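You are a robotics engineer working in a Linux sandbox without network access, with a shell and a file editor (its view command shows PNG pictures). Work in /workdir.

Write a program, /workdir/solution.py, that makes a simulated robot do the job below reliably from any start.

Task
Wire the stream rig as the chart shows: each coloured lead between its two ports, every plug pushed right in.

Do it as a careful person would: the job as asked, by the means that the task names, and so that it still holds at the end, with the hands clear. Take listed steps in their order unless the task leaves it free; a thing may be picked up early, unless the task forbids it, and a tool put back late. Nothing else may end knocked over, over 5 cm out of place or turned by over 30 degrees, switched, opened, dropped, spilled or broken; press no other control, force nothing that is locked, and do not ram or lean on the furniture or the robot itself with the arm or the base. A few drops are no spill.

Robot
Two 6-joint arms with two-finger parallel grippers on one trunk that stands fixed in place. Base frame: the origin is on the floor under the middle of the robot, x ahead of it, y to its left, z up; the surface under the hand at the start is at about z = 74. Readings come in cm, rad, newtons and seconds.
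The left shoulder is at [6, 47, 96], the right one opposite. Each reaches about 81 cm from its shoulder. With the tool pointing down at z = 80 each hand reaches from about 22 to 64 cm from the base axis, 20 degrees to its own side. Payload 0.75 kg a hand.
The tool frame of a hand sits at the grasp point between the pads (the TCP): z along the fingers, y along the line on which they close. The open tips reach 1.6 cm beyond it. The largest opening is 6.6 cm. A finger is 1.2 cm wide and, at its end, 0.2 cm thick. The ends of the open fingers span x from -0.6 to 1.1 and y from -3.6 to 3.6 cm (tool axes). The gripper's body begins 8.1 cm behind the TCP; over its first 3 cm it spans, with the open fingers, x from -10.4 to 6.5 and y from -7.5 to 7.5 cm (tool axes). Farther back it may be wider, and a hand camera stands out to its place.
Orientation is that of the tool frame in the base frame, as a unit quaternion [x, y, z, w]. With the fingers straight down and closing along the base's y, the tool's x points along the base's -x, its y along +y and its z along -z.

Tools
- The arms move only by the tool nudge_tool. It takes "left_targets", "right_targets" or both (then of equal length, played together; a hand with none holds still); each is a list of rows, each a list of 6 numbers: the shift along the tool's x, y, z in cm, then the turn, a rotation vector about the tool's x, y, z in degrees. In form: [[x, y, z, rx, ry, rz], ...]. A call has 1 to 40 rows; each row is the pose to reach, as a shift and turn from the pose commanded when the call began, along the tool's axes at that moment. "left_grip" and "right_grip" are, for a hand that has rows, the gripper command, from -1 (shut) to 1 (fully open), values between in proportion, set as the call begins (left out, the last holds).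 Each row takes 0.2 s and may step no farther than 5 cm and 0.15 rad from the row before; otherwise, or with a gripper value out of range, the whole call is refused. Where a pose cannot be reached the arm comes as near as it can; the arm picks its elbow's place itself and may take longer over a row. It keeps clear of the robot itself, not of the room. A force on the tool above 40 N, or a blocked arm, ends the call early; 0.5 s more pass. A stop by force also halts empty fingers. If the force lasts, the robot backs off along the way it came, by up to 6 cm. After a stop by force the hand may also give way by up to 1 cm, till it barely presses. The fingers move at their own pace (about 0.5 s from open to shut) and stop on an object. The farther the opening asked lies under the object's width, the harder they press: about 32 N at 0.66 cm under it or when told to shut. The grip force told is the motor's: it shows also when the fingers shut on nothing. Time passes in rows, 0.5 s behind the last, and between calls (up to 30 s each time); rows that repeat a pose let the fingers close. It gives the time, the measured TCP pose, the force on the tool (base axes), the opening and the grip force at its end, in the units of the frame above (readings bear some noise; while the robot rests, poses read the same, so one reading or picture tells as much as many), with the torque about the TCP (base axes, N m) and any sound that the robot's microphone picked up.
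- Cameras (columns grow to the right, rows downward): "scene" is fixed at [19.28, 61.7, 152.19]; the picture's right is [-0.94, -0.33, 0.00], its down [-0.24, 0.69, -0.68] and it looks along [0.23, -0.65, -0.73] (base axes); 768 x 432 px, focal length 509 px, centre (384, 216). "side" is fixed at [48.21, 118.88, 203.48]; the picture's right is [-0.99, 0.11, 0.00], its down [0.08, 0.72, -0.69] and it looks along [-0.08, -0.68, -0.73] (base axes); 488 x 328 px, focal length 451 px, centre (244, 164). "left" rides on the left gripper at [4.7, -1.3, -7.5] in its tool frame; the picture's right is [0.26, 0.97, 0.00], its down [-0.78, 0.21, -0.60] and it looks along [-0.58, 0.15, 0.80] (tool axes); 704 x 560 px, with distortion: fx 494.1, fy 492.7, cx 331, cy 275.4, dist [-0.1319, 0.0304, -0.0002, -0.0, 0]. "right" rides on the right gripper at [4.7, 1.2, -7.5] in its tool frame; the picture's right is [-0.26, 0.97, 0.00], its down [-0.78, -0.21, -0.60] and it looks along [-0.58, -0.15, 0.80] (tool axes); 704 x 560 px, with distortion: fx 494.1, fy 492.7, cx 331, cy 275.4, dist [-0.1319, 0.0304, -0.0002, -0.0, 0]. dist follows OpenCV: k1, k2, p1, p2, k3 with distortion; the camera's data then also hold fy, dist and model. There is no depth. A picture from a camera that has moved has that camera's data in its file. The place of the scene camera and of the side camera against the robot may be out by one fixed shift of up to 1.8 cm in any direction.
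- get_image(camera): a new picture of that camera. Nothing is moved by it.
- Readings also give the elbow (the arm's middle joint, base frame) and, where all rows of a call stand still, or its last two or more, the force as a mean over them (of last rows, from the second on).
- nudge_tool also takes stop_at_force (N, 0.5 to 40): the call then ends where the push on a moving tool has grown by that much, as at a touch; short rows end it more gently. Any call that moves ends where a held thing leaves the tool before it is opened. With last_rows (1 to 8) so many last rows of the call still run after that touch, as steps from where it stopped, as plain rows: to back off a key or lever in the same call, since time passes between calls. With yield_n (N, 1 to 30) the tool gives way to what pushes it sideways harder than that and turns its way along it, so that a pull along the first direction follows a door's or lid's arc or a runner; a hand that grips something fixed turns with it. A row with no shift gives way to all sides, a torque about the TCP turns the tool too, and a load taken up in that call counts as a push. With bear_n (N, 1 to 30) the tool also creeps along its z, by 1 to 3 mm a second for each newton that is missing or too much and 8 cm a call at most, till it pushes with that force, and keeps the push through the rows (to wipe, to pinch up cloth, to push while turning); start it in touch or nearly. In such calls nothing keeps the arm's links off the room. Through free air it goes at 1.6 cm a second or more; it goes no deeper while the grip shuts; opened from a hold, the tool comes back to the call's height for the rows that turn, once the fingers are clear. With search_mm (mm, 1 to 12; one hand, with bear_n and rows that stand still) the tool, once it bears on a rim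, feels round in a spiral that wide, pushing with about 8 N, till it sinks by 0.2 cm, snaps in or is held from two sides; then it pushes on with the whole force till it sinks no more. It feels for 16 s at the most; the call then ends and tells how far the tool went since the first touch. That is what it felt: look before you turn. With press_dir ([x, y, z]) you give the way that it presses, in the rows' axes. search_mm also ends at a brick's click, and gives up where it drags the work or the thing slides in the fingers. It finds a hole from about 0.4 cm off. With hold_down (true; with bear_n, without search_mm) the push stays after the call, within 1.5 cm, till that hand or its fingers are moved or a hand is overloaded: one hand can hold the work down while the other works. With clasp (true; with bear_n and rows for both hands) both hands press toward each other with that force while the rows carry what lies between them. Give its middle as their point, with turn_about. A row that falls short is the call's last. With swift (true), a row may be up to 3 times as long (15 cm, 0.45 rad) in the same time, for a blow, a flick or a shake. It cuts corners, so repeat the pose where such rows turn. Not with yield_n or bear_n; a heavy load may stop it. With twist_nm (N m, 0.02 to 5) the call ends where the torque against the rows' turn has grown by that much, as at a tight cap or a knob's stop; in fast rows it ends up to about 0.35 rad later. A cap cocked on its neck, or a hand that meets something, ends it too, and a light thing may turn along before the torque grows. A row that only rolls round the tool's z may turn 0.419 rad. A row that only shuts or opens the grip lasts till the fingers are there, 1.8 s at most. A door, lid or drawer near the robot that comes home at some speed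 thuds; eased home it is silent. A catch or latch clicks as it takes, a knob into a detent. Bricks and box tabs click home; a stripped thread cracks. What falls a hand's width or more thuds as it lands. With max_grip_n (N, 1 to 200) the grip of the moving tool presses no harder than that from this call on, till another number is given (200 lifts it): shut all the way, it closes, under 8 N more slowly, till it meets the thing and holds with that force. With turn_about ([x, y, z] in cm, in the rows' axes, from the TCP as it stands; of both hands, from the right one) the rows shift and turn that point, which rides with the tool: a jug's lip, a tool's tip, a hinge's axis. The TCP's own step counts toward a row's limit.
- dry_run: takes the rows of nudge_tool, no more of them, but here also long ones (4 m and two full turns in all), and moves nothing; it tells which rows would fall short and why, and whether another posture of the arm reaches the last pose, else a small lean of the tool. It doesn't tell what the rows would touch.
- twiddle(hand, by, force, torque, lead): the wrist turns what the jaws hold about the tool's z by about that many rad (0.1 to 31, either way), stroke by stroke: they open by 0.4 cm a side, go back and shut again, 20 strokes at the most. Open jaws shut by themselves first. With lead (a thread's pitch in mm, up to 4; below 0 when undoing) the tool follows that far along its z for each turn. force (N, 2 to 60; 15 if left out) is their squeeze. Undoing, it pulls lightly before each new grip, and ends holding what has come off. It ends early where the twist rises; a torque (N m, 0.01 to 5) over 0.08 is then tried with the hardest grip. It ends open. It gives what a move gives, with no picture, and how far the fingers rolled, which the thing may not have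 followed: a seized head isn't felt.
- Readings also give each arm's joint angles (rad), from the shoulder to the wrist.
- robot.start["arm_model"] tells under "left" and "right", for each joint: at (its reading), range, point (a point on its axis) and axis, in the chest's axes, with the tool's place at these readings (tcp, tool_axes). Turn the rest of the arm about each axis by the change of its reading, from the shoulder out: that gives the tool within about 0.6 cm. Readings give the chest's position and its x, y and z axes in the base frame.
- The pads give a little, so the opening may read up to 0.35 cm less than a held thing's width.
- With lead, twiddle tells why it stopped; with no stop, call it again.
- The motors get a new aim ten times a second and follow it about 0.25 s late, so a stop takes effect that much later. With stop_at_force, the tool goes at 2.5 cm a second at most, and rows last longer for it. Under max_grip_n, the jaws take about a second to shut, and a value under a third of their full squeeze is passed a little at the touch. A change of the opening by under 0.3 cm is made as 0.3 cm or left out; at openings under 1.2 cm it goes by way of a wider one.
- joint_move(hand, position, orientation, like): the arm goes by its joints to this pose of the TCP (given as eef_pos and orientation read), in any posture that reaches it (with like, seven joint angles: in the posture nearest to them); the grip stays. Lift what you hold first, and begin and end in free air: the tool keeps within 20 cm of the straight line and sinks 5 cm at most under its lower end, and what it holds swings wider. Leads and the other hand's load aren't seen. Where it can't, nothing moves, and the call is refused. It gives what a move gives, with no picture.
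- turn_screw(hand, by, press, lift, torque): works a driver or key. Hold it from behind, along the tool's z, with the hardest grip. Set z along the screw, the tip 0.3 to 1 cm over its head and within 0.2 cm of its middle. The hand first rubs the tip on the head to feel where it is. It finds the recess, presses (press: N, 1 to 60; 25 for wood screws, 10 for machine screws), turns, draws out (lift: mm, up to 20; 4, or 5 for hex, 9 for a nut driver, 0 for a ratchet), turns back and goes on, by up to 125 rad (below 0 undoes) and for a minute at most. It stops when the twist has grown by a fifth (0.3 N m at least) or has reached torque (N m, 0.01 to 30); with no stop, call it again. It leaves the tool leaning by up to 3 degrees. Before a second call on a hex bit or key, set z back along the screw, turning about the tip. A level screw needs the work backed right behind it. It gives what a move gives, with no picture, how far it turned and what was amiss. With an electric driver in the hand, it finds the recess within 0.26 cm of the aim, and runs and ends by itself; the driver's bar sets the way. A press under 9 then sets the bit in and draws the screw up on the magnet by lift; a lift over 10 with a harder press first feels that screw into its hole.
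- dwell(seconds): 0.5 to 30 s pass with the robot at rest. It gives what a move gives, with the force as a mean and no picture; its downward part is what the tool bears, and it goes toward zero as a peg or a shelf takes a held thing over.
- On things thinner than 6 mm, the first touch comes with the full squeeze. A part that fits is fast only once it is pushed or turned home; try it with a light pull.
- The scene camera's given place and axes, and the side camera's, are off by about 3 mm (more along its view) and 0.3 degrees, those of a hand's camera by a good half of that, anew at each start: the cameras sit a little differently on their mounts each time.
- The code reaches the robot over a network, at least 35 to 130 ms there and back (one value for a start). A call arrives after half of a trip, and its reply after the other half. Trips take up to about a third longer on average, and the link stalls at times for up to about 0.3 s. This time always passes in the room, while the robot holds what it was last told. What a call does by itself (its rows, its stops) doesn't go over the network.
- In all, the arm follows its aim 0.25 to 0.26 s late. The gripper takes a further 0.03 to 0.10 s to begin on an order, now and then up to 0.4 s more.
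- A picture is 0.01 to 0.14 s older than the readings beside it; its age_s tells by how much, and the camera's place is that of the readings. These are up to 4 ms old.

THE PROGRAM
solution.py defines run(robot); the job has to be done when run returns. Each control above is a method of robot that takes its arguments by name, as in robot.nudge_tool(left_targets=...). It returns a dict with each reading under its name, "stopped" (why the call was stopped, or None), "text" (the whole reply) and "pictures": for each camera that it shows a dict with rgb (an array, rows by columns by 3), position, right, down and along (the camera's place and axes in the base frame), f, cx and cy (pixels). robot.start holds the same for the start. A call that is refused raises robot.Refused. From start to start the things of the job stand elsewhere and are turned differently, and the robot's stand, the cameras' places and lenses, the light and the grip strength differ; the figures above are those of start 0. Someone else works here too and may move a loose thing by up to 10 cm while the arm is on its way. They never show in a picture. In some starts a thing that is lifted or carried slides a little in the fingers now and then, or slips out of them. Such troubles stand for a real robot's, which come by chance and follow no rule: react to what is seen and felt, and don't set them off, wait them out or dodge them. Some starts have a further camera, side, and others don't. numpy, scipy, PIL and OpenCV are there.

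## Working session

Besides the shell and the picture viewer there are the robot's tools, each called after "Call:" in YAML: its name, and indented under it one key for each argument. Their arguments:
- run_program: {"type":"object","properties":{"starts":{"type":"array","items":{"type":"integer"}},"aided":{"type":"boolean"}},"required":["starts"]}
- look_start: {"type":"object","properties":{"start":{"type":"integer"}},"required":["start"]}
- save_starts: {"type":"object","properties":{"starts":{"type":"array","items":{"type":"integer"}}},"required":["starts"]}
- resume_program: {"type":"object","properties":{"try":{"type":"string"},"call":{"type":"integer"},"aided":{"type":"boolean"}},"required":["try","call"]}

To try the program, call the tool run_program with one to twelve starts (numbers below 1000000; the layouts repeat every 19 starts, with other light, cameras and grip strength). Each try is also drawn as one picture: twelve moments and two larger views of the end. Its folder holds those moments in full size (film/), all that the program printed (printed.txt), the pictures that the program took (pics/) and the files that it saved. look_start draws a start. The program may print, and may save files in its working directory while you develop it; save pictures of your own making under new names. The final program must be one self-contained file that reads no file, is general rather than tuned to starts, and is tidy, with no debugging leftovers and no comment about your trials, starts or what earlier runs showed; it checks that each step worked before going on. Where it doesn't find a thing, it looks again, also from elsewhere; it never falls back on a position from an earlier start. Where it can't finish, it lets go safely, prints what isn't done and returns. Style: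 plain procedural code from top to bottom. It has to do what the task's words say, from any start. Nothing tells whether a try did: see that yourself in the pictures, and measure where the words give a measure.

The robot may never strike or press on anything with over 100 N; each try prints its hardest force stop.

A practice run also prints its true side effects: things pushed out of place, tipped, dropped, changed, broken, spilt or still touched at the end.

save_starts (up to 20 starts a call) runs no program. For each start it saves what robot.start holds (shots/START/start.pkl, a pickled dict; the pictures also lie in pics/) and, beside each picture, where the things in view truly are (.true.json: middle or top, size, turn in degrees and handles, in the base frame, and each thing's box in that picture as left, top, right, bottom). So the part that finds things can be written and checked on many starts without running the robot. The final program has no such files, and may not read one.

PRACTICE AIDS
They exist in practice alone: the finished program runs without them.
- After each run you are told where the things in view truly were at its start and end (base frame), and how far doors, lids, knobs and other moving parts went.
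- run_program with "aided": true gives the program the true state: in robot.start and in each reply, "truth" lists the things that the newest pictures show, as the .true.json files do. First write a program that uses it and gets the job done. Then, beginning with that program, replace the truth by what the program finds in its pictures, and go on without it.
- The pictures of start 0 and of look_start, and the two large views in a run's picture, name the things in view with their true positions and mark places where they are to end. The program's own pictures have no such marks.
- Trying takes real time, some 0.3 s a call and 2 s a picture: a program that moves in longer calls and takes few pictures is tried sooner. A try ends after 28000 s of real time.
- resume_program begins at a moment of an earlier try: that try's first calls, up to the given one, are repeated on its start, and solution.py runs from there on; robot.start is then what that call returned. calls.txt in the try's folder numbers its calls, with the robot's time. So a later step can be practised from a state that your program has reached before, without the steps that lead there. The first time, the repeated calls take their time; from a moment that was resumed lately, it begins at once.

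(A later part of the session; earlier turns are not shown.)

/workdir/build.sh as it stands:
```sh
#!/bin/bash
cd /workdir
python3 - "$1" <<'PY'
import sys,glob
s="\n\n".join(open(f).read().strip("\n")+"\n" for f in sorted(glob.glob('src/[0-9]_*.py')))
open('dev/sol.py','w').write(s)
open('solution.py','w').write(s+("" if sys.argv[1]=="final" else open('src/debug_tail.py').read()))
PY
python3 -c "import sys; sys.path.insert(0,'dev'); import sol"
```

```bash
cd /workdir; cat src/3_plug.py src/4_table.py; cat dev/t_pl.py dev/tb.py dev/sm.py dev/ins.py dev/rl.py; nproc
```

```text
HUES = {"red": 3, "orange": 25, "yellow": 48, "green": 133, "blue": 220, "purple": 271, "black": None}
PLUGS = {"LAN": dict(long=2.58, wide=1.51, tall=1.41, edge=0.2, tip=1.15),
         "USB": dict(long=2.97, wide=1.68, tall=1.12, edge=0.17, tip=0.92),
         "VIDEO": dict(long=2.97, wide=2.08, tall=1.2, edge=0.19, tip=0.92),
         "JACK": dict(long=3.18, wide=1.5, tall=1.5, edge=0.1, tip=3.0)}
BOOT = 0.9


def ring(x, radius):
    return [(x, radius * np.cos(a), radius * np.sin(a)) for a in np.arange(32) * np.pi / 16]


def plug_parts(kind):
    """Point clouds of the body, the boot and the cable's start; the origin is the body's front and x runs along the tip."""
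    size = PLUGS[kind]
    edge, back = size["edge"], -size["long"]
    ends = (-edge, back + edge)
    if kind == "JACK":
        core = np.vstack([ring(x, size["wide"] / 2 - edge) for x in ends])
    else:
        core = np.array([(x, y * (size["wide"] / 2 - edge), z * (size["tall"] / 2 - edge)) for x in ends for y in (-1, 1) for z in (-1, 1)])
    ball = np.vstack([ring(np.sin(a), np.cos(a)) for a in np.linspace(-np.pi / 2, np.pi / 2, 9) * 0.999])
    end = back - BOOT
    return (core[(core @ ball.T).argmax(0)] + edge * ball, np.vstack([ring(back, 0.41), ring(end, 0.28)]),
            np.vstack([ring(end + 0.1, 0.28), ring(end - 0.6, 0.4)]))


PARTS = {kind: plug_parts(kind) for kind in PLUGS}


def colour_map(hsv, colour):
    """How much of each pixel a thing of this colour covers, from 0 to 1."""
    hue, saturation, value = hsv
    if colour == "black":
        amount = np.log(0.68 / np.clip(value, 0.27, 0.68)) * (saturation < 0.4)
        solid, floor = (value < 0.56) & (saturation < 0.3), 0.55
    else:
        off = abs((hue - HUES[colour] + 180) % 360 - 180) / (11 if HUES[colour] < 60 else 22)
        amount = saturation * value * np.clip(2.5 - 1.5 * off, 0, 1)
        solid, floor = (off < 1) & (saturation > 0.4) & (value > 0.2), 0.15
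    near = np.ones((7, 7), np.uint8)
    return amount / np.maximum(cv2.dilate(amount, near), floor) * cv2.dilate(np.uint8(solid), near)


def tint(view, blank=None):
    """Adds a map for each lead's colour to the view, taken against a blank surface (the table, if no mask is given)."""
    if blank is None:
        x, y, _ = np.moveaxis(plane_points(view["camera"], 2, 0.0), 2, 0)
        blank = (x < -0.5) & (x > -20) & (abs(y) < 43)
    blank = blank & view["free"] & (np.ptp(view["rgb"], axis=2) < 0.3 * view["grey"])
    white = np.median(view["rgb"][blank], 0) if blank.sum() > 2000 else np.full(3, 115.0)
    hsv = cv2.split(cv2.cvtColor(np.float32(cv2.GaussianBlur(np.maximum(view["rgb"], 0), (0, 0), 0.8) / white), cv2.COLOR_RGB2HSV))
    covers = {colour: colour_map(hsv, colour) for colour in HUES}
    return view | covers | {"leads": np.max(list(covers.values()), 0), "dark": np.uint8((hsv[2] < 0.34) & (hsv[1] < 0.2))}


def obstacles(view, colours):
    """Where leads of these colours surely are, shadows and the rig left out."""
    deep = cv2.dilate(cv2.erode(view["dark"], np.ones((3, 3), np.uint8)), np.ones((9, 9), np.uint8))
    found = np.any([view[colour] * (deep if colour == "black" else 1) > 0.5 for colour in colours], 0)
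    return cv2.morphologyEx(np.uint8(found & (plane_points(view["camera"], 2, 0)[..., 0] < -0.7)), cv2.MORPH_OPEN, np.ones((5, 5), np.uint8))


def sample(picture, pixels, outside=0):
    pixels = np.float32(pixels).reshape(-1, pixels.shape[-2], 2)
    return cv2.remap(np.float32(picture), pixels, None, cv2.INTER_LINEAR, borderValue=outside)


def outline(parts, eye):
    """Points along the outline of body and boot, as an eye at this pose in the plug's frame sees it, with their normals."""
    hulls = []
    for cloud in parts:
        pixels = np.float32(project(eye, cloud))
        order = cv2.convexHull(pixels, returnPoints=False)[:, 0]
        hulls.append((cloud[np.r_[order, order[0]]], pixels[np.r_[order, order[0]]]))
    points, normals = [], []
    for (cloud, pixels), count in zip(hulls, (90, 36)):
        way = np.r_[0, np.cumsum(np.linalg.norm(np.diff(pixels, axis=0), axis=1))]
        stations = (np.arange(count) + 0.5) / count * way[-1]
        along = np.diff(pixels, axis=0)[np.searchsorted(way, stations) - 1]
        normal = along[:, ::-1] * [1, -1] / np.linalg.norm(along, axis=1)[:, None]
        spots = np.transpose([np.interp(stations, way, column) for column in cloud.T])
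        probes = project(eye, spots) + 2.5 * normal
        clear = [all(cv2.pointPolygonTest(other, tuple(probe), True) < -1 for _, other in hulls) for probe in probes]
        points.append(spots[clear])
        normals.append(normal[clear])
    return np.vstack(points), np.vstack(normals)


def find_edges(view, cover, pixels, normals, reach):
    """How far out along each normal the colour ends, how sharply, and whether the fingers leave that place in sight."""
    steps = np.arange(-reach - 3, reach + 4)
    lines = pixels[:, None] + normals[:, None] * steps[:, None]
    profile, free = sample(cover, lines), sample(view["clear"], lines) > 0.99
    windows = np.lib.stride_tricks.sliding_window_view
    drops = windows(profile, 7, 1) @ np.array([1, 1, 1, 0, -1, -1, -1]) / 3 * windows(free, 7, 1).all(2)
    best = (drops * (1 - 0.3 * abs(steps[3:-3]) / reach))[:, 1:-1].argmax(1) + 1
    a, b, c = (drops[np.arange(len(best)), best + k] for k in (-1, 0, 1))
    fine = np.clip((a - c) / np.minimum(2 * (a - 2 * b + c), -1e-6), -0.5, 0.5)
    return best - reach + fine, b, free[:, reach:reach + 7].all(1)


def fit_plug(view, colour, kind, guess, spread, reaches=(14, 8, 5, 4)):
    """Lays the plug's outline on the coloured patch; gives the pose, the share of the outline that matched and the doubt."""
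    stiffness, pose, cover = np.linalg.inv(spread), guess, view[colour]
    for reach in reaches:
        points, normals = outline(PARTS[kind], inverse(pose) @ view["camera"])
        pixels = project(view["camera"], apply(pose, points))
        offsets, sharpness, seen = find_edges(view, cover, pixels, normals, reach)
        edges = pixels + normals * offsets[:, None]
        for tolerance in (reach, reach / 2, reach / 3):
            spots = apply(pose, points)
            now = project(view["camera"], spots)
            misses = ((edges - now) * normals).sum(1)
            outward = ((project(view["camera"], spots + 1e-4 * np.eye(3)[:, None]) - now) * normals).sum(2).T / 1e-4
            slopes = np.c_[outward, np.cross(spots - pose[:3, 3], outward)]
            weights = seen * (sharpness > 0.35) / (1 + (misses / tolerance) ** 2) ** 2 / 2.0 ** 2
            pull = slopes.T @ (weights * misses) - stiffness @ step_between(guess, pose)
            pose = shifted(pose, np.linalg.solve(slopes.T @ (slopes * weights[:, None]) + stiffness, pull))
    matched = seen & (sharpness > 0.35) & (abs(misses) < 1.8)
    rim = pixels - 1.5 * normals
    seen &= matched | (sample(view["leads"], rim)[0] < sample(cover, rim)[0] + 0.5)
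    return {"colour": colour, "kind": kind, "pose": pose, "match": matched.sum() / max(seen.sum(), 1), "seen": seen.mean()}


def lying(kind, x, y, yaw, on_edge=False):
    """The pose of a plug that lies on the table with its middle at this place."""
    size = PLUGS[kind]
    centre = frame(turn([0, 0, yaw]) @ turn([on_edge * np.pi / 2, 0, 0]), [x, y, size["wide" if on_edge else "tall"] / 2])
    return centre @ frame(position=[size["long"] / 2, 0, 0])


def along(plug, distance):
    return apply(plug["pose"], [distance, 0, 0])


def middle(plug):
    return along(plug, -PLUGS[plug["kind"]]["long"] / 2)


def tail(plug):
    return along(plug, -PLUGS[plug["kind"]]["long"] - BOOT)


def fit_lying(view, colour, kind, x, y, yaw, on_edge=False):
    """Fits a plug that lies about this middle; its worth also counts a cable behind it and none before it."""
    half, axes = PLUGS[kind]["long"] / 2, np.kron(np.eye(2), turn([0, 0, yaw]))
    guess = lying(kind, x, y, yaw, on_edge)
    near = np.linalg.norm(guess[:3, 3] - view["camera"][:3, 3]) < 30
    fit = fit_plug(view, colour, kind, guess, axes @ np.diag([1.0, 1.0, 0.1, 0.05, 0.05, 0.3]) ** 2 @ axes.T, (14, 8, 5, 4) if near else (7, 4, 4))
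    spots = [along(fit, distance) for distance in np.r_[1.2, 1.4, 1.6, -2 * half - np.array([0.6, 1.0, 1.4]), -half + np.array([-1, 0, 1])]]
    before, behind, body = sample(view[colour], project(view["camera"], spots)).reshape(3, 3).mean(1)
    return fit | {"worth": fit["match"] * min(1, fit["seen"] / 0.7) + 0.2 * (behind - before + body - 2) - 0.08 * on_edge}


def find_plugs(view, colour, kind):
    """The patches of this colour in the view that may be plugs lying on the table."""
    size = PLUGS[kind]
    x, y = np.meshgrid(np.arange(-32, 3, 0.2), np.arange(-50, 50, 0.2), indexing="ij")
    pixels = project(view["camera"], np.dstack([x, y, np.full(x.shape, size["tall"] / 2)]))
    top = sample(np.clip(2 * view[colour] - 0.2, 0, 1) * view["clear"], pixels) * (x < 0) * (x > -29) * (abs(y) < 46)
    rows, columns = np.nonzero(cv2.blur(top, (7, 7)) > 0.5)
    if not len(rows):
        return []
    area = np.s_[max(0, rows.min() - 25):rows.max() + 25, max(0, columns.min() - 25):columns.max() + 25]
    x, y, top = x[area], y[area], top[area]
    u, v = np.meshgrid(*[np.arange(-20, 21) * 0.2] * 2, indexing="ij")
    yaws, scores = np.arange(24) * np.pi / 12, []
    for yaw in yaws:
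        ahead, across = u * np.cos(yaw) + v * np.sin(yaw), abs(v * np.cos(yaw) - u * np.sin(yaw))
        beyond = np.maximum(abs(ahead) - size["long"] / 2, across - size["wide"] / 2)
        rear = (ahead < 0) & (ahead > -size["long"] / 2 - 1.8)
        body, boot, around = beyond < 0, rear & (across < 0.3) & (beyond > 0), (beyond > 0.3) & (beyond < 1) & ~(rear & (across < 0.6))
        kernel = 0.8 * body / body.sum() + 0.2 * boot / boot.sum() - around / around.sum()
        scores.append(cv2.filter2D(top, -1, np.float32(kernel), borderType=cv2.BORDER_CONSTANT))
    best, found = np.max(scores, 0), []
    for _ in range(5):
        spot = np.unravel_index(best.argmax(), best.shape)
        if best[spot] < 0.5:
            break
        yaw, fits = yaws[np.argmax([score[spot] for score in scores])], []
        for flip, on_edge in ((0, False), (np.pi, False), (0, True), (np.pi, True))[:2 if kind == "JACK" else 4]:
            if all(fit["worth"] < 0.88 for fit in fits):
                fits.append(fit_lying(view, colour, kind, x[spot], y[spot], yaw + flip, on_edge))
        found.append(max(fits, key=lambda fit: fit["worth"]))
        best[np.hypot(x - x[spot], y - y[spot]) < 1.9] = 0
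    return found


def best_plugs(fits, count):
    kept = []
    for fit in sorted(fits, key=lambda fit: -fit["worth"]):
        if fit["worth"] > 0.5 and all(np.linalg.norm((middle(fit) - middle(other))[:2]) > 1.3 for other in kept):
            kept.append(fit)
    return kept[:count]
CELL, TABLE_EDGE = 0.2, -27.5
TABLE = np.dstack([*np.meshgrid(np.arange(-38, 0, CELL), np.arange(-50, 50, CELL), indexing="ij"), np.full((190, 500), 0.45)])


def seat(port, out=0.0):
    return frame(position=[-out, PORTS[port]["y"], PORT_Z])


def cell_of(points):
    cells = np.int32(np.round((np.asarray(points)[..., :2] - TABLE[0, 0, :2]) / CELL))
    return tuple(np.moveaxis(np.clip(cells, 0, np.array(TABLE.shape[:2]) - 1), -1, 0))


def map_table(views, colours):
    """For each colour, how much of each cell of the table it covers; and which cells were in sight."""
    covers, seen = dict.fromkeys(colours, 0), False
    for view in views:
        pixels = project(view["camera"], TABLE)
        clear = (sample(view["free"], pixels) > 0.99) & (TABLE[..., 0] > TABLE_EDGE)
        covers = {colour: np.maximum(covers[colour], sample(view[colour], pixels) * clear) for colour in colours}
        seen = seen | clear
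    return covers, seen


def heading(pose):
    return np.arctan2(pose[1, 0], pose[0, 0])


def trace(toll, start, course, end):
    """The smooth line of about a lead's length from the start to the end that costs least toll, in steps of 0.5 cm."""
    bends = np.array([0, -0.07, 0.07, -0.2, 0.2, -0.42, 0.42])
    lines, courses, costs, best = start[None, None], np.array([course]), np.zeros(1), (np.inf, None)
    for count in range(1, 72):
        parents, courses = np.repeat(np.arange(len(costs)), len(bends)), (courses[:, None] + bends).ravel()
        points = lines[parents, -1] + 0.5 * np.c_[np.cos(courses), np.sin(courses)]
        costs = (costs[:, None] + 2 * bends ** 2).ravel() + toll[cell_of(points)]
        left = np.linalg.norm(end - points, axis=1)
        veer = abs((np.arctan2(*(end - points).T[::-1]) - courses + np.pi) % (2 * np.pi) - np.pi)
        order = np.argsort(costs + np.maximum(0, left + veer * np.minimum(left / 4, 2) - (33 - count / 2)))
        keys = np.int64(np.c_[points / 0.25, courses / 0.2] + 500) @ [1, 1000, 1000000]
        keep = order[np.sort(np.unique(keys[order], return_index=True)[1])[:700]]
        lines, courses, costs = np.concatenate([lines[parents[keep]], points[keep, None]], 1), courses[keep], costs[keep]
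        totals = costs + 4 * left[keep] + 0.5 * max(0, 54 - count)
        if totals.min() < best[0]:
            best = (totals.min(), lines[totals.argmin()])
    return best[1]


def follow_lead(covers, seen, plugs):
    """A lead's line from tip to tip, in steps of one cell, and how surely it is uppermost at each point."""
    own, anything = covers[plugs[0]["colour"]], np.max(list(covers.values()), 0)
    toll = np.where(seen, 0.6 * (1 - own) + 1.4 * (1 - anything), 0.4)
    cable = trace(toll, plugs[0]["root"], heading(plugs[0]["pose"]) + np.pi, plugs[1]["root"])
    cable = np.transpose([np.interp(np.arange(0, len(cable) - 1, CELL / 0.5), np.arange(len(cable)), column) for column in cable.T])
    size = PLUGS[plugs[0]["kind"]]
    stations = np.arange(size["tip"], -size["long"] - BOOT, -CELL)
    first, second = (np.array([along(plug, station) - tail(plug) for station in stations])[:, :2] + plug["root"] for plug in plugs)
    line = np.vstack([first, cable, second[::-1]])
    bare = np.r_[stations > -0.4, np.zeros(len(cable), bool), stations[::-1] > -0.4]
    shown = cv2.erode(np.float32(np.where(seen[cell_of(line)] & ~bare, own[cell_of(line)], 0.4)), np.ones((3, 1), np.uint8)).ravel()
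    return line, np.minimum(shown, 0.4) if plugs[0]["colour"] == "black" else shown


def crossings(first, second):
    """For each place where two leads' lines cross, how much better the first shows there than the second."""
    (a, a_shown), (b, b_shown) = first, second
    a_step, b_step, between = np.diff(a, axis=0)[:, None], np.diff(b, axis=0)[None], b[None, :-1] - a[:-1, None]
    area, on_a, on_b = (u[..., 0] * v[..., 1] - u[..., 1] * v[..., 0] + 1e-12 for u, v in ((a_step, b_step), (between, b_step), (between, a_step)))
    return [a_shown[i:i + 2].min() - b_shown[j:j + 2].min() for i, j in zip(*np.nonzero((abs(on_a / area - 0.5) < 0.5) & (abs(on_b / area - 0.5) < 0.5)))]


def finger_zone(plug, reach):
    """Points beside the middle of a plug's body where the fingertips go, by side, distance from the body and place along it."""
    size = PLUGS[plug["kind"]]
    side, out, ahead = np.meshgrid([1, -1], size["wide"] / 2 + reach, np.linspace(-0.9, 0.5, 5) - size["long"] / 2, indexing="ij")
    level = frame(turn([0, 0, heading(plug["pose"])]), [*plug["pose"][:2, 3], 0.45])
    return apply(level, np.stack([ahead, side * out, 0 * out], -1))


def describe_table(views, plugs):
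    """How the leads lie: the colour maps, each lead's line, which lead lies under which, and which crowds each plug."""
    covers, seen = map_table(views, HUES)
    leads = [follow_lead(covers, seen, plugs[k:k + 2]) for k in range(0, len(plugs), 2)]
    under, crowded = np.zeros((len(leads),) * 2, bool), np.zeros((len(plugs), len(leads)))
    for a, b in zip(*np.triu_indices(len(leads), 1)):
        margins = crossings(leads[a], leads[b])
        under[(b, a) if sum(margins) > 0 else (a, b)] = bool(margins)
    for k, plug in enumerate(plugs):
        zone = np.vstack([finger_zone(plug, np.array([0.1, 0.4, 0.7])).reshape(-1, 3), middle(plug)])
        gaps = [np.linalg.norm(line[:, None] - zone[:, :2], axis=2).min(1) - 0.5 * (abs(np.arange(len(line)) - len(line) / 2) > 80) for line, _ in leads]
        crowded[k] = [np.clip(1.5 - 2 * gap.min(), 0, 1) * (lead != k // 2) for lead, gap in enumerate(gaps)]
    lines = {plug["colour"]: line for plug, (line, _) in zip(plugs[::2], leads)}
    return SimpleNamespace(plugs=plugs, covers=covers, lines=lines, under=under, crowded=crowded)
from t_tab import *
from collections import Counter
import sol
def state(s):
    f=f'/workdir/dev/cache_{s}.pkl'
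    if os.path.exists(f) and not os.environ.get('RE'): return pickle.load(open(f,'rb'))
    new=glob.glob(f'/workdir/runs/018_start{s}')
    L=load(f'01[678]_start{s}'); views=[tint(view_of(L[k])) for k in ([10,11] if new else [2,4,6,8,12,15])]; plugs=[]
    for c in HUES:
        kind=PORTS[WIR.index(c)]['kind']; ps=sorted(best_plugs([f for v in views for f in find_plugs(v,c,kind)],2),key=lambda p:-middle(p)[1])
        if len(ps)==2: plugs+=[p|{'root':tail(p)[:2],'port':k} for p,k in zip(ps,[k for k in range(14) if WIR[k]==c])]
        else: print('missing',c)
    t=describe_table(views,plugs); t.covers=None; pickle.dump(t,open(f,'wb')); return t
jobs=pickle.load(open('/workdir/dev/jobs.pkl','rb'))
nm=lambda p:('K' if p['colour']=='black' else p['colour'][0].upper())+'lr'[p['port']!=WIR.index(p['colour'])]
for s in sys.argv[1:]:
    T=state(s); job=jobs[int(s)]; job.gaps={}; job.misses=Counter(); job.carries=Counter(); t=time.time(); mv=plan(job,T)
    cs=[nm(p)[0] for p in T.plugs[::2]]
    print(s,"(%.0f,%.0f)"%tuple(rig_pose(job)[:2,3]),'%.1fs cost %.1f '%(time.time()-t,job.plan_cost),' '.join(f"{nm(p)[0]}{(middle(p)[1]+middle(q)[1])/2:.0f}" for p,q in sorted(zip(T.plugs[::2],T.plugs[1::2]),key=lambda p:-middle(p[0])[1])),*[f"{cs[a]}<{cs[b]}" for a,b in zip(*np.nonzero(T.under))],end=' ')
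    print('|',' '.join(nm(p) if y is None else nm(p)[0]+'>%d'%y for p,y in mv))
from t_tab import *
# usage: tb.py TAG:k ...   top-down mosaics of survey k
ims=[]; cache={}
for a in sys.argv[1:]:
    tag,ks=a.split(':')
    L=load(tag); T=pickle.load(open(rundir(tag)+'/tables.pkl','rb'))
    for k in ks.split(','):
        t=T[int(k)]; views=[view_of(L[i]) for i in t['pics']]; im,px=picture(views,float(os.environ.get('RES',.115)))
        if os.environ.get('LINES'):
            for c,(line,_) in t['lines'].items(): cv2.polylines(im,[np.int32([px(p) for p in line[1:-1]])],False,(255,255,255),1)
            for a,b in itertools.combinations(t['lines'],2):
                for sg,top,real,at in crossings(t['lines'][a],t['lines'][b]):
                    if real: cv2.circle(im,px(at),8,BGR[a if top else b],2)
        cv2.putText(im,tag[4:]+' #'+k,(3,im.shape[0]-6),0,.6,(0,255,255),2); ims.append(im)
mont(ims,2 if len(ims)>1 else 1,'/workdir/view/a.png',1)
import sys,re,glob
import os; N=int(os.environ.get('N',30))
for tag in sys.argv[1:]:
    f=sorted(glob.glob('/workdir/runs/*'+tag))[-1]+'/trace.txt'; print('####',tag); out=[]; pic=''; tw=''
    for l in open(f):
        l=l.strip()
        if l.startswith('plan'): tw='#'+l.split('#')[1].split()[0]+' '+l.split('| tw')[1].split('|')[0].strip()
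        elif l.startswith('=='): out.append(re.sub(r' port \d+| move| to None','',l[3:]).replace(' to ','>')+' '+tw)
        elif not out: continue
        elif l.startswith('take'): out[-1]+=' '+l.split()[1][0]+l.split()[2]
        elif l.startswith('overlay'): out[-1]+=' ov'+l[7:].replace(' False','')
        elif l=='tug': out[-1]+=' TUG'
        elif l.startswith('pic'): pic=l.split()[1]
        elif l.startswith('shove'): out[-1]+=' +' if l.endswith('True') else ' -'
        elif l.startswith('!!'): out[-1]+=f' [{pic}:'+re.sub(r'^the \w+ (plug|hand) ','',l[9:])[:34]+']'
        elif l.startswith('gap near') and (l.split()[4]=='None' or float(l.split()[4])>.15): out[-1]+=f' gap{l.split()[3]}={l.split()[4]}'
        elif l.startswith('gap far'): out[-1]+=f' far{l.split()[3]}'
        elif 'lacking' in l and not l.endswith('[]'): out[-1]+=' lack'+l.split('lacking')[1].replace("'",'').strip()
    for o in out[:N]:
        w=[]; [w.append(x) for x in o.split() if x not in w or x in '+-']
        print(re.sub(r' gap\d+=None',' g0',' '.join(w)).replace('was not gripped properly','grip').replace('is not where it was seen','gone').replace('stopped in row','stop').replace(' hand): the','')[:170])
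import sys,re,glob
f=sorted(glob.glob('/workdir/runs/*'+sys.argv[1]))[-1]+'/trace.txt'; a,b=float(sys.argv[2]),float(sys.argv[3]); t=0
pat=sys.argv[4] if len(sys.argv)>4 else '.'
for l in open(f):
    m=re.match(r'\s+([\d.]+) ',l) or re.match(r'== (\d+)s',l)
    if m: t=float(m.group(1))
    if a<=t<=b and not l.startswith('   loose') and re.search(pat,l): print(re.sub(r' +',' ',l.rstrip()).replace('connect/','').replace('[ ','[')[:190])
import sys,pickle,glob; sys.path.insert(0,'/workdir/dev')
from sol import *
from mont import mont
np.set_printoptions(precision=2,suppress=True,linewidth=200)
def rundir(tag): return sorted(glob.glob('/workdir/runs/*'+tag))[-1]
def load(tag): return pickle.load(open(rundir(tag)+'/log.pkl','rb'))
def view_of(e):
    pic=dict(e['pic'],rgb=cv2.imdecode(e['png'],1)); v=develop(pic,e['hand'],e['width']); v['camera']=e['camera']; return v
def bgr(v): return np.uint8(255*np.clip(v['rgb'][...,::-1]/255,0,1)**.7).copy()
def draw(v,kind,pose,im,col=(0,255,255)):
    pts,n=outline(PARTS[kind],inverse(pose)@v['camera'])
    for p in project(v['camera'],apply(pose,pts)): cv2.circle(im,tuple(np.int32(np.clip(p,-999,1999)*16)),14,col,-1,cv2.LINE_AA,4)
    return im
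def ypr(p): return np.degrees(Rotation.from_matrix(p[:3,:3]).as_euler('ZYX'))
if __name__=='__main__':
    L=load(sys.argv[1]); cols=int(sys.argv[2]); sc=float(sys.argv[3]); crop=sys.argv[4]; ims=[]
    for k in sys.argv[5:]:
        e=L[int(k)]; v=view_of(e); im=bgr(v)
        for kind,pose,m in e['fits']: draw(v,kind,pose,im)
        if crop!='-':
            a,b,c,d=map(int,crop.split(',')); im=im[b:d,a:c].copy()
        cv2.putText(im,k+' '+e['tag'].replace('/look/study','').split('/')[-1],(3,int(16/sc)),0,.5/sc,(0,255,255),max(1,int(1/sc+.4))); ims.append(im)
    mont(ims,cols,'/workdir/view/a.png',sc)
2
```

View /workdir/start0/pics/000_scene.png

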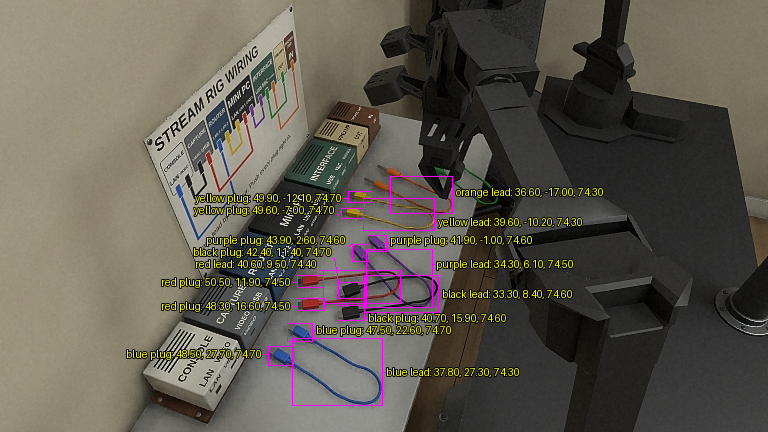

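```bash
cd /workdir; ./build.sh dbg; cd dev; cat t_tab.py t_all.py mont.py; seq 0 18 | xargs -P2 -n1 python3 t_pl.py | sort -n
```

```text
from rl import *
import time,os,itertools
WIR='blue black black red blue yellow yellow red purple purple green orange green orange'.split()
BGR=dict(blue=(255,120,0),black=(0,0,0),red=(0,0,255),yellow=(0,255,255),purple=(255,0,200),green=(0,200,0),orange=(0,140,255))
def picture(views,res=.115):
    X,Y=np.meshgrid(np.arange(2,-30,-res),np.arange(46,-46,-res),indexing='ij'); P=np.dstack([X,Y,X*0+.45]); out=np.zeros(X.shape+(3,),np.float32); best=np.zeros(X.shape)
    for v in views:
        px=np.float32(project(v['camera'],P)); ray=P-v['camera'][:3,3]
        q=(sample(v['free'],px)>.99)*abs(ray[...,2])/np.linalg.norm(ray,axis=2)*((ray@v['camera'][:3,2])>1)
        im=cv2.remap(v['rgb'],px,None,cv2.INTER_LINEAR); im=im*150/np.percentile(im[q>0],70); m=q>best; out[m]=im[m]; best[m]=q[m]
    return np.uint8(np.clip(out[...,::-1],0,255)).copy(), lambda p:(int((46-p[1])/res),int((2-p[0])/res))
if __name__=='__main__':
  ims=[]
  for s in sys.argv[1:]:
    new=glob.glob(f'/workdir/runs/018_start{s}')
    L=load(f'01[678]_start{s}'); views=[tint(view_of(L[k])) for k in ([10,11] if new else [2,4,6,8,12,15])]
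    t=time.time(); covers,seen=map_table(views,HUES); im,px=picture(views); courses={}; txt=''
    for c in HUES:
        kind=PORTS[WIR.index(c)]['kind']; fits=[f for v in views for f in find_plugs(v,c,kind)]; ps=best_plugs(fits,3)
        txt+=f" {c[:3]} "+','.join('%.2f%s'%(p['worth'],'E'*int(abs(p['pose'][2,2])<.5)) for p in ps); ps=sorted(ps[:2],key=lambda p:-middle(p)[1])
        if len(ps)<2: continue
        courses[c]=follow_cable(covers,seen,[p|{'root':tail(p)[:2]} for p in ps]); txt+='/%.0f'%np.linalg.norm(np.diff(courses[c][0][2:-2],axis=0),axis=1).sum()
        cv2.polylines(im,[np.int32([px(p) for p in courses[c][0][1:-1]])],False,(255,255,255),1)
    links=''
    for a,b in itertools.combinations(courses,2):
        cs=crossings(courses[a],courses[b])
        for sg,top,real,at in cs:
            if real: cv2.circle(im,px(at),8,BGR[a if top else b],2)
        if any(c[2] for c in cs) or sum(c[0] for c in cs): links+=f" {a[:3]}-{b[:3]}:{sum(c[0] for c in cs)}"
    print(s,'%.1fs'%(time.time()-t),txt,'|',links); cv2.putText(im,s,(3,20),0,.7,(0,255,255),2); ims.append(im)
  mont(ims,2,'/workdir/view/a.png',1)
from t_tab import *
jobs=pickle.load(open('/workdir/dev/jobs.pkl','rb')); ims=[]
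for s in range(19):
    new=glob.glob(f'/workdir/runs/018_start{s}')
    L=load(f'01[678]_start{s}'); views=[view_of(L[k]) for k in ([10,11] if new else [2,4,6,8,12,15])]
    im,px=picture(views,.165); cv2.putText(im,"%d (%.0f,%.0f)"%(s,*rig_pose(jobs[s])[:2,3]),(3,im.shape[0]-6),0,.5,(0,255,255),2); ims.append(im)
mont(ims,3,'/workdir/view/a.png',1)
import sys, cv2, numpy as np
def mont(ims, cols, out, scale=1):
    h=max(i.shape[0] for i in ims); w=max(i.shape[1] for i in ims)
    rows=(len(ims)+cols-1)//cols
    M=np.zeros((rows*h,cols*w,3),np.uint8)
    for k,i in enumerate(ims):
        if i.ndim==2: i=np.dstack([i]*3)
        M[k//cols*h:k//cols*h+i.shape[0],k%cols*w:k%cols*w+i.shape[1]]=i
    if scale!=1: M=cv2.resize(M,None,fx=scale,fy=scale,interpolation=cv2.INTER_AREA if scale<1 else cv2.INTER_CUBIC)
    cv2.imwrite(out,M)
if __name__=='__main__':
    out=sys.argv[1]; cols=int(sys.argv[2]); sc=float(sys.argv[3])
    mont([cv2.imread(f) for f in sys.argv[4:]],cols,out,sc)
0 (53,2) 1.4s cost 14.0  B23 R12 K12 P-1 Y-11 O-21 G-31 R<P K<R K<P | Y>-39 G>-10 Ol Or Gr Gl P>-4 Pr Pl R>-4 K>7 Bl Br K>25 R>6 Kl Kr Rr Rl Y>0 Y>6 Yr Yl
1 (49,-8) 1.3s cost 9.2  B32 R19 K9 P-2 Y-11 O-24 G-35 | K>34 Y>9 G>-13 Or Ol Gr Gl Pr Pl Yr Yl R>10 Rr Rl K>4 Bl Br K>28 Kr Kl
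2 (54,-8) 1.3s cost 12.2  B34 R22 K9 P-3 Y-13 O-23 G-32 P<Y | K>34 Y>7 G>-13 Or Ol Gr Gl Pr Pl Yl Yr R>10 Rr Rl K>9 Bl Br K>27 Kr Kl
3 (49,-3) 1.4s cost 10.7  B35 R20 K10 P5 Y-6 O-21 G-33 K<P | O>-22 G>-13 Ol Or Y>-34 Gr Gl P>-7 K>28 R>6 B>18 Kr Kl Br Bl Rr Rl Pl Pr Y>6 Yr Yl
4 (54,2) 1.2s cost 11.9  B22 R20 K9 P-3 Y-4 O-22 G-35 R<B Y<P | K>36 G>-13 Or Ol B>7 Gr Gl R>18 Kr Kl B>31 P>-34 Y>-3 Yl Yr P>-4 Pr Pl Rl Rr Bl Br
5 (53,1) 1.1s cost 14.3  B33 R22 K11 P-0 Y-9 O-21 G-31 K<P | R>18 Y>-39 Pr Pl O>-4 Gl Gr O>-27 Y>-3 Ol Or B>39 K>28 Yl Yr Kr Kl B>31 Rl Rr Bl Br
6 (49,7) 1.3s cost 9.5  R22 B19 K9 P-2 Y-11 O-21 G-38 B<R P<Y | K>34 Y>9 Pr Pl R>-4 Yr Yl Kr Kl Br Bl R>3 G>-6 Or Ol G>-27 Rr Rl Gl Gr
7 (54,-4) 1.2s cost 13.8  B30 R19 K10 P-2 Y-9 O-22 G-35 Y<P | B>39 K>28 Kr Kl G>-39 B>31 Ol Or P>-19 Y>1 Yl Yr P>-7 G>-27 Gl Gr R>10 Pr Pl Rr Rl Bl Br
8 (49,-3) 1.1s cost 11.8  B30 R17 K9 P7 Y-10 O-21 G-37 P<K | B>37 K>27 Y>-3 G>-13 Ol Or Gr Gl Kl Kr Y>-27 B>31 P>1 Pr Pl R>7 Rr Rl Y>7 Yr Yl Bl Br
9 (49,-8) 1.4s cost 11.1  B33 R22 K10 P-1 Y-11 O-23 G-33 K<P | Y>9 G>-13 Or Ol Gr Gl Pr Pl Y>-34 K>-25 R>12 Rr Rl Bl Br K>7 K>28 Y>7 Yl Yr Kl Kr
10 (53,-3) 1.4s cost 15.4  B31 R19 K8 P8 Y-4 O-24 G-38 K<P | Y>-1 G>-13 Or Ol Y>-34 P>-1 Gr Gl Pr Pl K>1 K>-10 Y>3 Yl Yr Rl Rr Bl Br K>4 K>28 Kr Kl
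11 (54,-3) 1.2s cost 13.6  B34 R23 K12 P1 Y-9 O-15 G-32 Y<O B<R | G>-24 O>-33 K>34 Gr Gl Ol Or Y>-27 Pr Pl Y>3 Yl Yr R>10 Rr Rl K>4 Bl Br K>28 Kr Kl
12 (54,2) 1.5s cost 10.9  B36 R22 K10 P0 Y-11 O-20 G-25 K<R | Y>-34 Pr Pl R>3 K>18 Kl Kr B>18 Br Bl Rr Rl Y>0 O>-33 Gr Gl Y>6 Yr Yl Ol Or
13 (49,-8) 1.2s cost 10.6  B36 R18 K10 P-1 Y-13 O-22 G-36 Y<P | P>-1 B>37 K>28 Y>9 Pr Pl G>-4 Ol Or Yr Yl G>-27 R>10 Kl Kr B>31 Rr Rl Gl Gr Bl Br
14 (53,3) 1.4s cost 12.8  B32 R19 K11 P-0 Y-9 O-22 G-31 | B>39 K>28 Kr Kl B>31 Y>-39 Pr Pl G>-12 Y>-3 Ol Or G>-27 Yl Yr R>10 Gl Gr Rr Rl Bl Br
15 (49,-8) 0.9s cost 9.1  B22 R20 K11 P-2 Y-12 O-22 G-35 | K>36 Y>7 G>-13 Or Ol Gr Gl Pr Pl Y>-34 R>7 B>18 Kr Kl Br Bl Rl Rr Y>7 Yl Yr
16 (54,2) 1.2s cost 13.0  B29 R19 K10 P-2 Y-12 O-21 G-30 | B>39 K>28 Kr Kl Y>-39 Pr Pl Rl Rr G>-10 Y>0 Or Ol G>-27 Gl Gr Y>10 B>31 Yr Yl Bl Br
17 (54,2) 1.6s cost 14.2  B36 R23 K12 P3 Y-11 O-24 G-33 | Y>-4 G>-13 Or Ol Y>-34 Gr Gl Pr Pl R>3 B>24 K>34 B>18 Kr Kl Br Bl Rr Rl Y>0 Y>6 Yr Yl
18 (54,1) 0.8s cost 15.1  B35 R21 K10 P0 Y-10 O-23 G-36 R<K | B>37 K>28 R>16 G>-39 Ol Or G>-27 Kl Kr B>31 Gl Gr P>-34 Y>-3 Yl Yr Rr Rl P>-7 Pl Pr Bl Br
```

```bash
cd /workdir/dev; python3 t_all.py
```

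```text
(no output)
```

View /workdir/view/a.png

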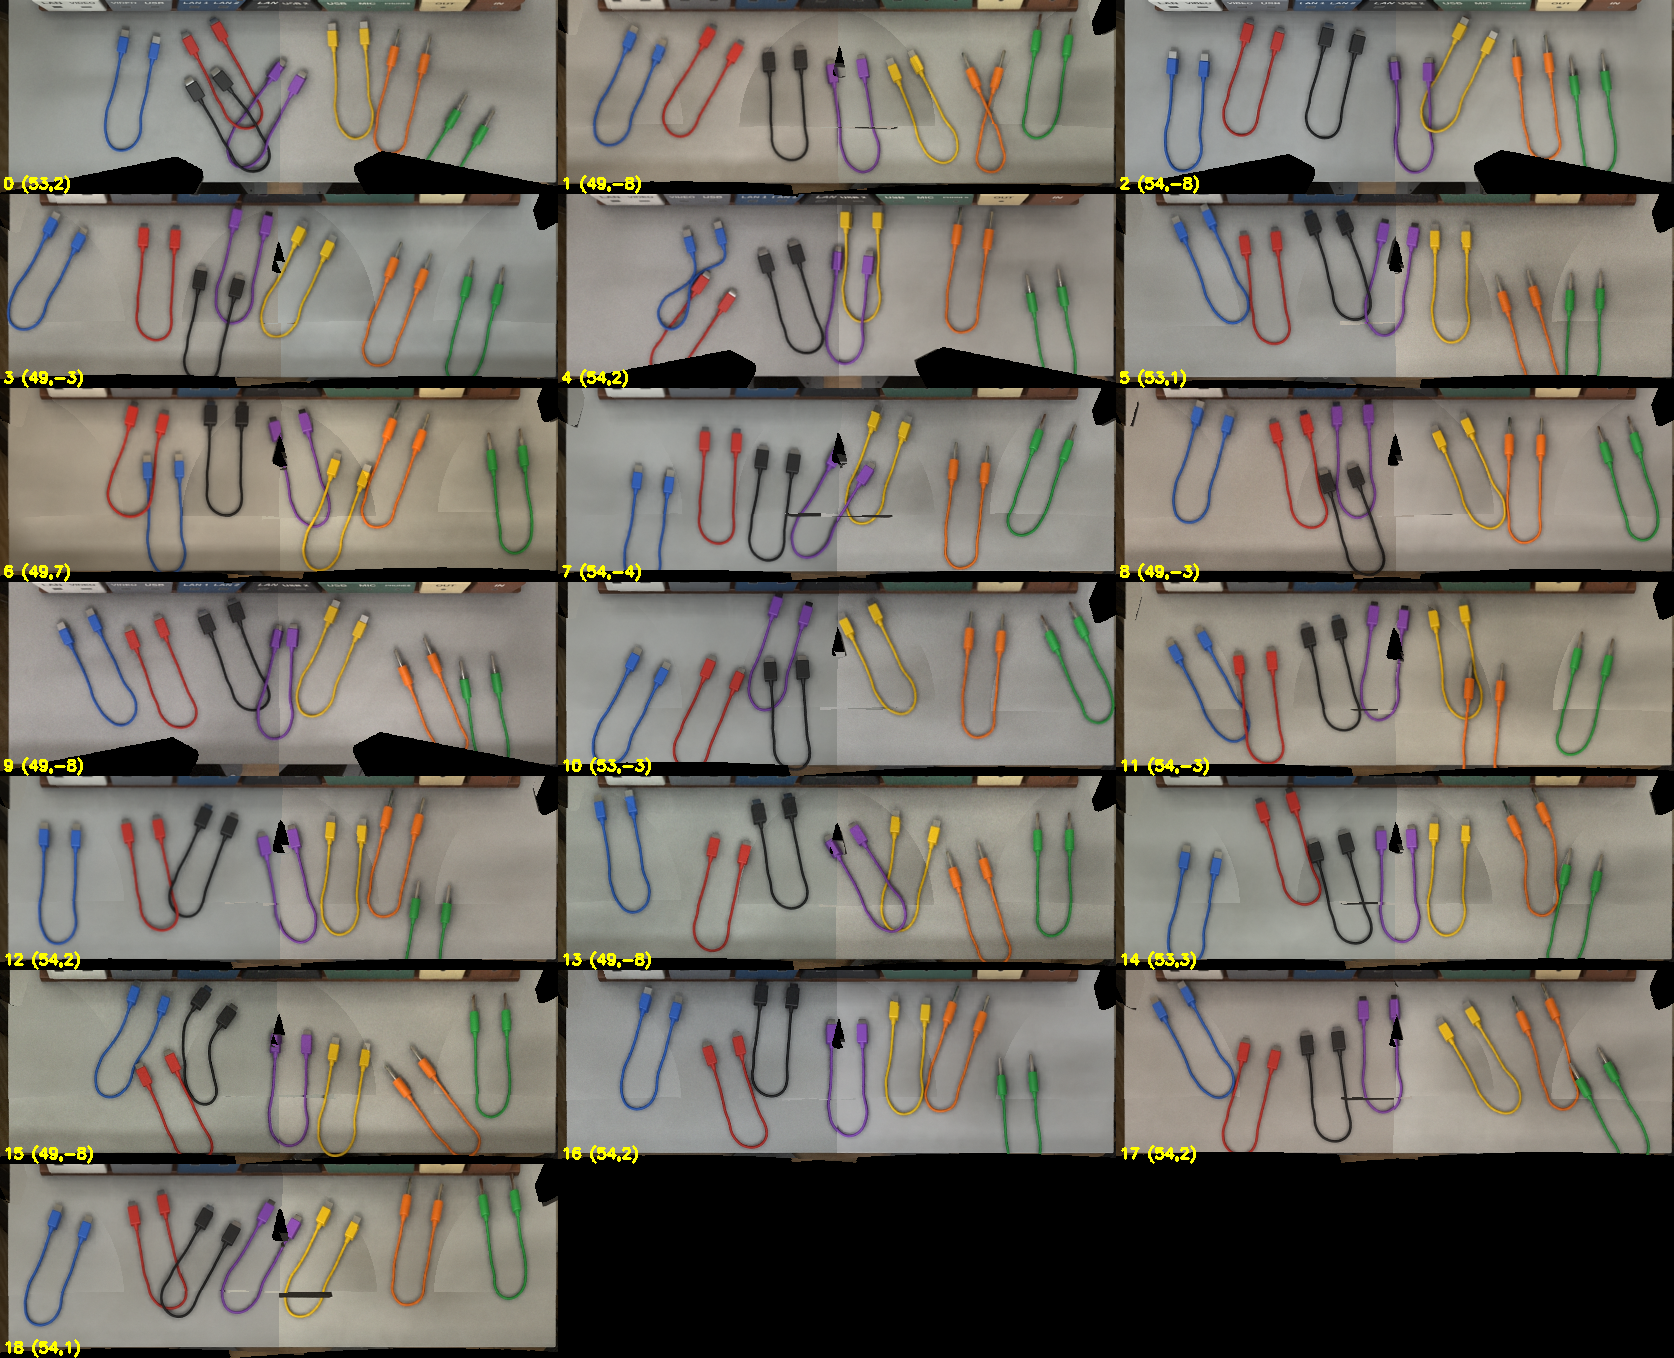

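```bash
cd /workdir/dev; ls ../runs | tail -8; for s in ../runs/021_*; do echo $s; grep -E "^==|pinch|width|AMISS|carry/settle|carry/grip" $s/trace.txt | sed 's/  */ /g' | cut -c1-150 | head -42; done | head -120
```

```text
019_start7
020_start0
020_start1
020_start2
020_start3
021_start0
021_start1
021_start2
../runs/021_start0
== 35s carry black left 0.0 [-25.86 2.95] 298.3976387332714 axis 31.63575361974592 len 31.0 13.631379464801721
 pinch 0.9186996130009774 -25.56257107026656 2.8503813246665657 292.66806078196316
 43.6 l carry/settle/go [-25.28 2.66 3.7 ] [-67. 0. 0.] F [-4. 5. 2.] w 1.74 
 44.6 l carry/settle/go [-25.6 2.77 3.35] [-68. -0. 0.] F [ 4. -7. -4.] w 1.74 
 45.8 l carry/settle/go [-25.39 2.72 2.02] [-67. 0. 0.] F [-2. 3. 6.] w 1.71 
 46.6 l carry/settle/go [-25.38 2.68 1.97] [-67. 0. 1.] F [-1. 4. 12.] w 1.74 
 47.7 l carry/grip [-25.39 2.69 1.76] [-68. 0. 1.] F [-1. 3. 9.] w 0.34 
 width 0.34
== 70s carry yellow left 0.5235987755982988 [-20.79 -12.63] 275.31533810270446 axis 3.950175927922984 len 32.0 14.272669739757111
 pinch 0.8148665332794189 -20.69185664512725 -12.626400826119395 269.58576015139624
 80.1 l carry/settle/go [-20.72 -12.27 3.68] [-90. -0. 30.] F [-5. 8. 2.] w 1.71 
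 81.1 l carry/settle/go [-20.59 -12.49 1.92] [-91. 0. 30.] F [-3. 4. 3.] w 1.71 
 81.8 l carry/settle/go [-20.59 -12.48 1.9 ] [-90. -0. 30.] F [ 4. -8. 5.] w 1.71 
 82.8 l carry/grip [-20.55 -12.39 1.89] [-90. -0. 30.] F [ 2. -5. 6.] w 0.28 
 width 0.28
== 104s carry purple right 0.2617993877991494 [-26.35 5.82] 63.856045204007515 axis -24.253121001566512 len 31.6 14.144106011166556
 pinch 0.7785887030621651 -26.451592470234516 5.5231217535928225 69.58562315531576
 112.7 r carry/settle/go [-26.11 5.59 4.12] [69. -0. 16.] F [-3. -8. 3.] w 1.71 
 113.4 r carry/settle/go [-26.57 5.48 3.66] [70. 0. 15.] F [-0. -3. 2.] w 1.71 
 114.4 r carry/settle/go [-26.65 5.4 1.83] [70. 0. 15.] F [-2. -4. 8.] w 1.71 
 115.3 r carry/grip [-26.12 5.28 1.79] [69. -0. 15.] F [-0. -3. 11.] w 0.34 
 width 0.34
== 137s carry orange right 0.0 [-20.34 -15.84] -5.3640970767565825 axis -12.252624199266345 len 29.6 13.267231826175601
 pinch 0.7971240782737732 -20.336114519041747 -15.735478779671237 0.3654808745516505
 146.9 r carry/settle/go [-20.24 -16.12 3.27] [-0. -1. 0.] F [-2. -2. 3.] w 1.68 
 147.7 r carry/settle/go [-20.23 -15.52 3.61] [1. 0. 0.] F [ 0. -0. -6.] w 1.68 
 149.1 r carry/settle/go [-20.29 -15.78 1.71] [-0. 0. -0.] F [1. 1. 3.] w 1.68 
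 150.0 r carry/grip [-20.29 -15.76 1.68] [-0. 0. -0.] F [-1. -0. 4.] w 0.28 
 width 0.28
../runs/021_start1
== 35s carry black left 0.0 [-24.29 6.89] 280.9285915843921 axis 6.8600735069963745 len 31.0 13.740269728463506
 pinch 0.9578697681427002 -24.28830892032362 6.8911245260463065 286.6581695357003
 45.2 l carry/settle/go [-24.22 6.62 3.52] [-73. 0. 0.] F [-4. 7. 2.] w 1.71 
 46.0 l carry/settle/go [-24.13 6.82 3.45] [-73. -0. -0.] F [ 2. -9. -4.] w 1.71 
 47.2 l carry/settle/go [-24.32 6.99 1.96] [-74. 0. 0.] F [ 1. -1. 5.] w 1.71 
 48.0 l carry/settle/go [-24.29 6.68 1.9 ] [-74. -0. 0.] F [-4. 12. 7.] w 1.71 
 49.0 l carry/grip [-24.29 6.67 1.88] [-74. -0. -0.] F [-3. 10. 7.] w 0.36 
 width 0.36
== 70s carry yellow right 0.2617993877991494 [-24.24 -18.67] 118.93353103504104 axis 26.900402126580687 len 32.0 14.264622636408072
 pinch 0.7956246042251587 -24.335078431777028 -18.674362020370655 118.93353103504104
 81.5 r carry/settle/go [-24.06 -19.02 3.54] [119. -0. 15.] F [ 2. -0. 3.] w 1.71 
 82.3 r carry/settle/go [-24.22 -18.72 3.91] [119. -1. 15.] F [ 4. 3. -5.] w 1.71 
 83.5 r carry/settle/go [-24.3 -18.87 1.89] [119. 0. 15.] F [-5. -7. 18.] w 1.62 
 84.2 r carry/settle/go [-24.27 -18.86 1.88] [119. 0. 15.] F [ -9. -11. 29.] w 1.59 
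 85.1 r carry/grip [-24.2 -18.77 1.88] [119. 0. 15.] F [1. 1. 2.] w 0.33 stopped in row 1 (right hand): the force on the tool passed its limit at 40 N
 width 0.33
== 107s carry purple right 0.0 [-26.05 -5.03] 286.6658679871536 axis 12.023252133138206 len 31.6 14.05864032380504
 pinch 0.012154605388641326 -26.05450687890092 -3.428285409592029 252.28840027930423
 113.8 r carry/settle/go [-26.44 -4.47 8. ] [-74. -0. 1.] F [-2. -4. 1.] w 1.71 
 115.5 r carry/settle/go [-26.1 -3.43 3.65] [-108. -0. -0.] F [-2. -3. 2.] w 1.71 
 116.5 r carry/settle/go [-26.06 -3.6 2.1 ] [-107. 0. 0.] F [-2. -5. 2.] w 1.71 
 117.2 r carry/settle/go [-26.05 -3.58 2.08] [-107. 0. 0.] F [-2. -6. 4.] w 1.71 
 118.0 r carry/grip [-25.98 -3.5 2.11] [-108. 0. 0.] F [-4. -6. 6.] w 0.0 
 width 0.0
== 124s carry red left 0.2617993877991494 [-19.07 25.49] 302.7395997704557 axis -33.5324160062 len 31.6 14.033118288582546
 pinch 0.7041935445050684 -19.372724134330266 26.78736969535744 268.36213206260635
 134.3 l carry/settle/go [-19.32 26.96 3.67] [-92. -0. 15.] F [-4. 2. 2.] w 1.65 
 135.4 l carry/settle/go [-19.31 26.91 1.77] [-92. -0. 15.] F [-4. 5. 10.] w 1.65 
 136.4 l carry/grip [-19.32 26.87 1.77] [-92. -0. 15.] F [-6. 7. 10.] w 0.33 
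 width 0.33
== 156s carry orange right 0.0 [-24.37 -24.07] 8.830243131499026 axis 10.02953700233669 len 30.0 13.110683555543758
 pinch 0.7928508124315364 -24.468044671694706 -24.173020352788956 8.830243131499026
 163.6 r carry/settle/go [-24.48 -24.32 3.46] [ 9. -0. -0.] F [2. 1. 3.] w 1.74 
 164.9 r carry/settle/go [-24.37 -24.21 1.68] [ 9. -0. 0.] F [-1. -2. 7.] w 1.71 stopped in row 2 (right hand): the force on the tool passed its limit
!! AMISS stopped in row 2 (right hand): the force on the tool passed its limit at 40 N (the readings are from after the stop); the commanded pose is n
../runs/021_start2
== 36s carry black left 0.0 [-20.66 12.34] 76.72086444544385 axis -12.058400442118867 len 31.0 13.820512875101763
 pinch 0.8453140163421631 -20.555140217001586 12.34446541862251 76.72086444544385
 42.6 l carry/settle/go [-19.97 12.36 3.91] [77. -0. 0.] F [ 0. -0. 2.] w 1.65 
 43.4 l carry/settle/go [-20.77 12.18 3.45] [76. -0. -0.] F [ 1. -1. 2.] w 1.65 
 44.4 l carry/settle/go [-20.48 12.48 1.59] [77. -0. -0.] F [-0. -0. 5.] w 1.65 
 45.4 l carry/grip [-20.36 12.5 1.59] [77. -0. -0.] F [ 1. -0. 6.] w 0.26 
 width 0.26
== 63s carry purple right 0.0 [-26.43 -3.19] 271.394932456346 axis 1.2528927482211203 len 31.6 14.197603315735385
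 pinch 0.7996066717167977 -26.326804564240618 -3.4926851869526967 288.5836663102707
 72.5 r carry/settle/go [-25.83 -3.27 4.01] [-72. 0. -0.] F [0. 1. 2.] w 1.68 
 73.4 r carry/settle/go [-26.45 -3.51 3.48] [-71. 0. 0.] F [ 1. -0. 2.] w 1.68 
 74.4 r carry/settle/go [-26.26 -3.78 1.51] [-71. -0. 0.] F [-2. -2. 2.] w 1.68 
 75.2 r carry/settle/go [-26.41 -3.37 1.44] [-71. 0. -0.] F [1. 1. 2.] w 1.68 
 76.2 r carry/grip [-26.41 -3.38 1.44] [-71. 0. -0.] F [ 1. -1. 3.] w 0.26 
 width 0.26
== 93s carry orange right 0.0 [-22.26 -22.09] 20.10316490818991 axis 9.09086487849067 len 29.6 13.154635250873683
 pinch 0.8069670104980469 -22.360294523066948 -22.085440983360076 20.10316490818991
 103.5 r carry/settle/go [-22.47 -22.18 3.47] [20. -0. -0.] F [-2. -0. 2.] w 1.75 
 104.3 r carry/settle/go [-22.09 -22.13 3.46] [20. 0. 0.] F [-4. -2. 1.] w 1.75 
 105.3 r carry/settle/go [-22.1 -22.02 1.71] [20. 0. 0.] F [0. 1. 2.] w 1.75 
 106.1 r carry/settle/go [-22.45 -21.97 1.6 ] [20. -0. -0.] F [1. 0. 2.] w 1.75 
 107.1 r carry/grip [-22.48 -21.98 1.57] [20. -0. -0.] F [1. 0. 5.] w 0.3 
 width 0.3
```

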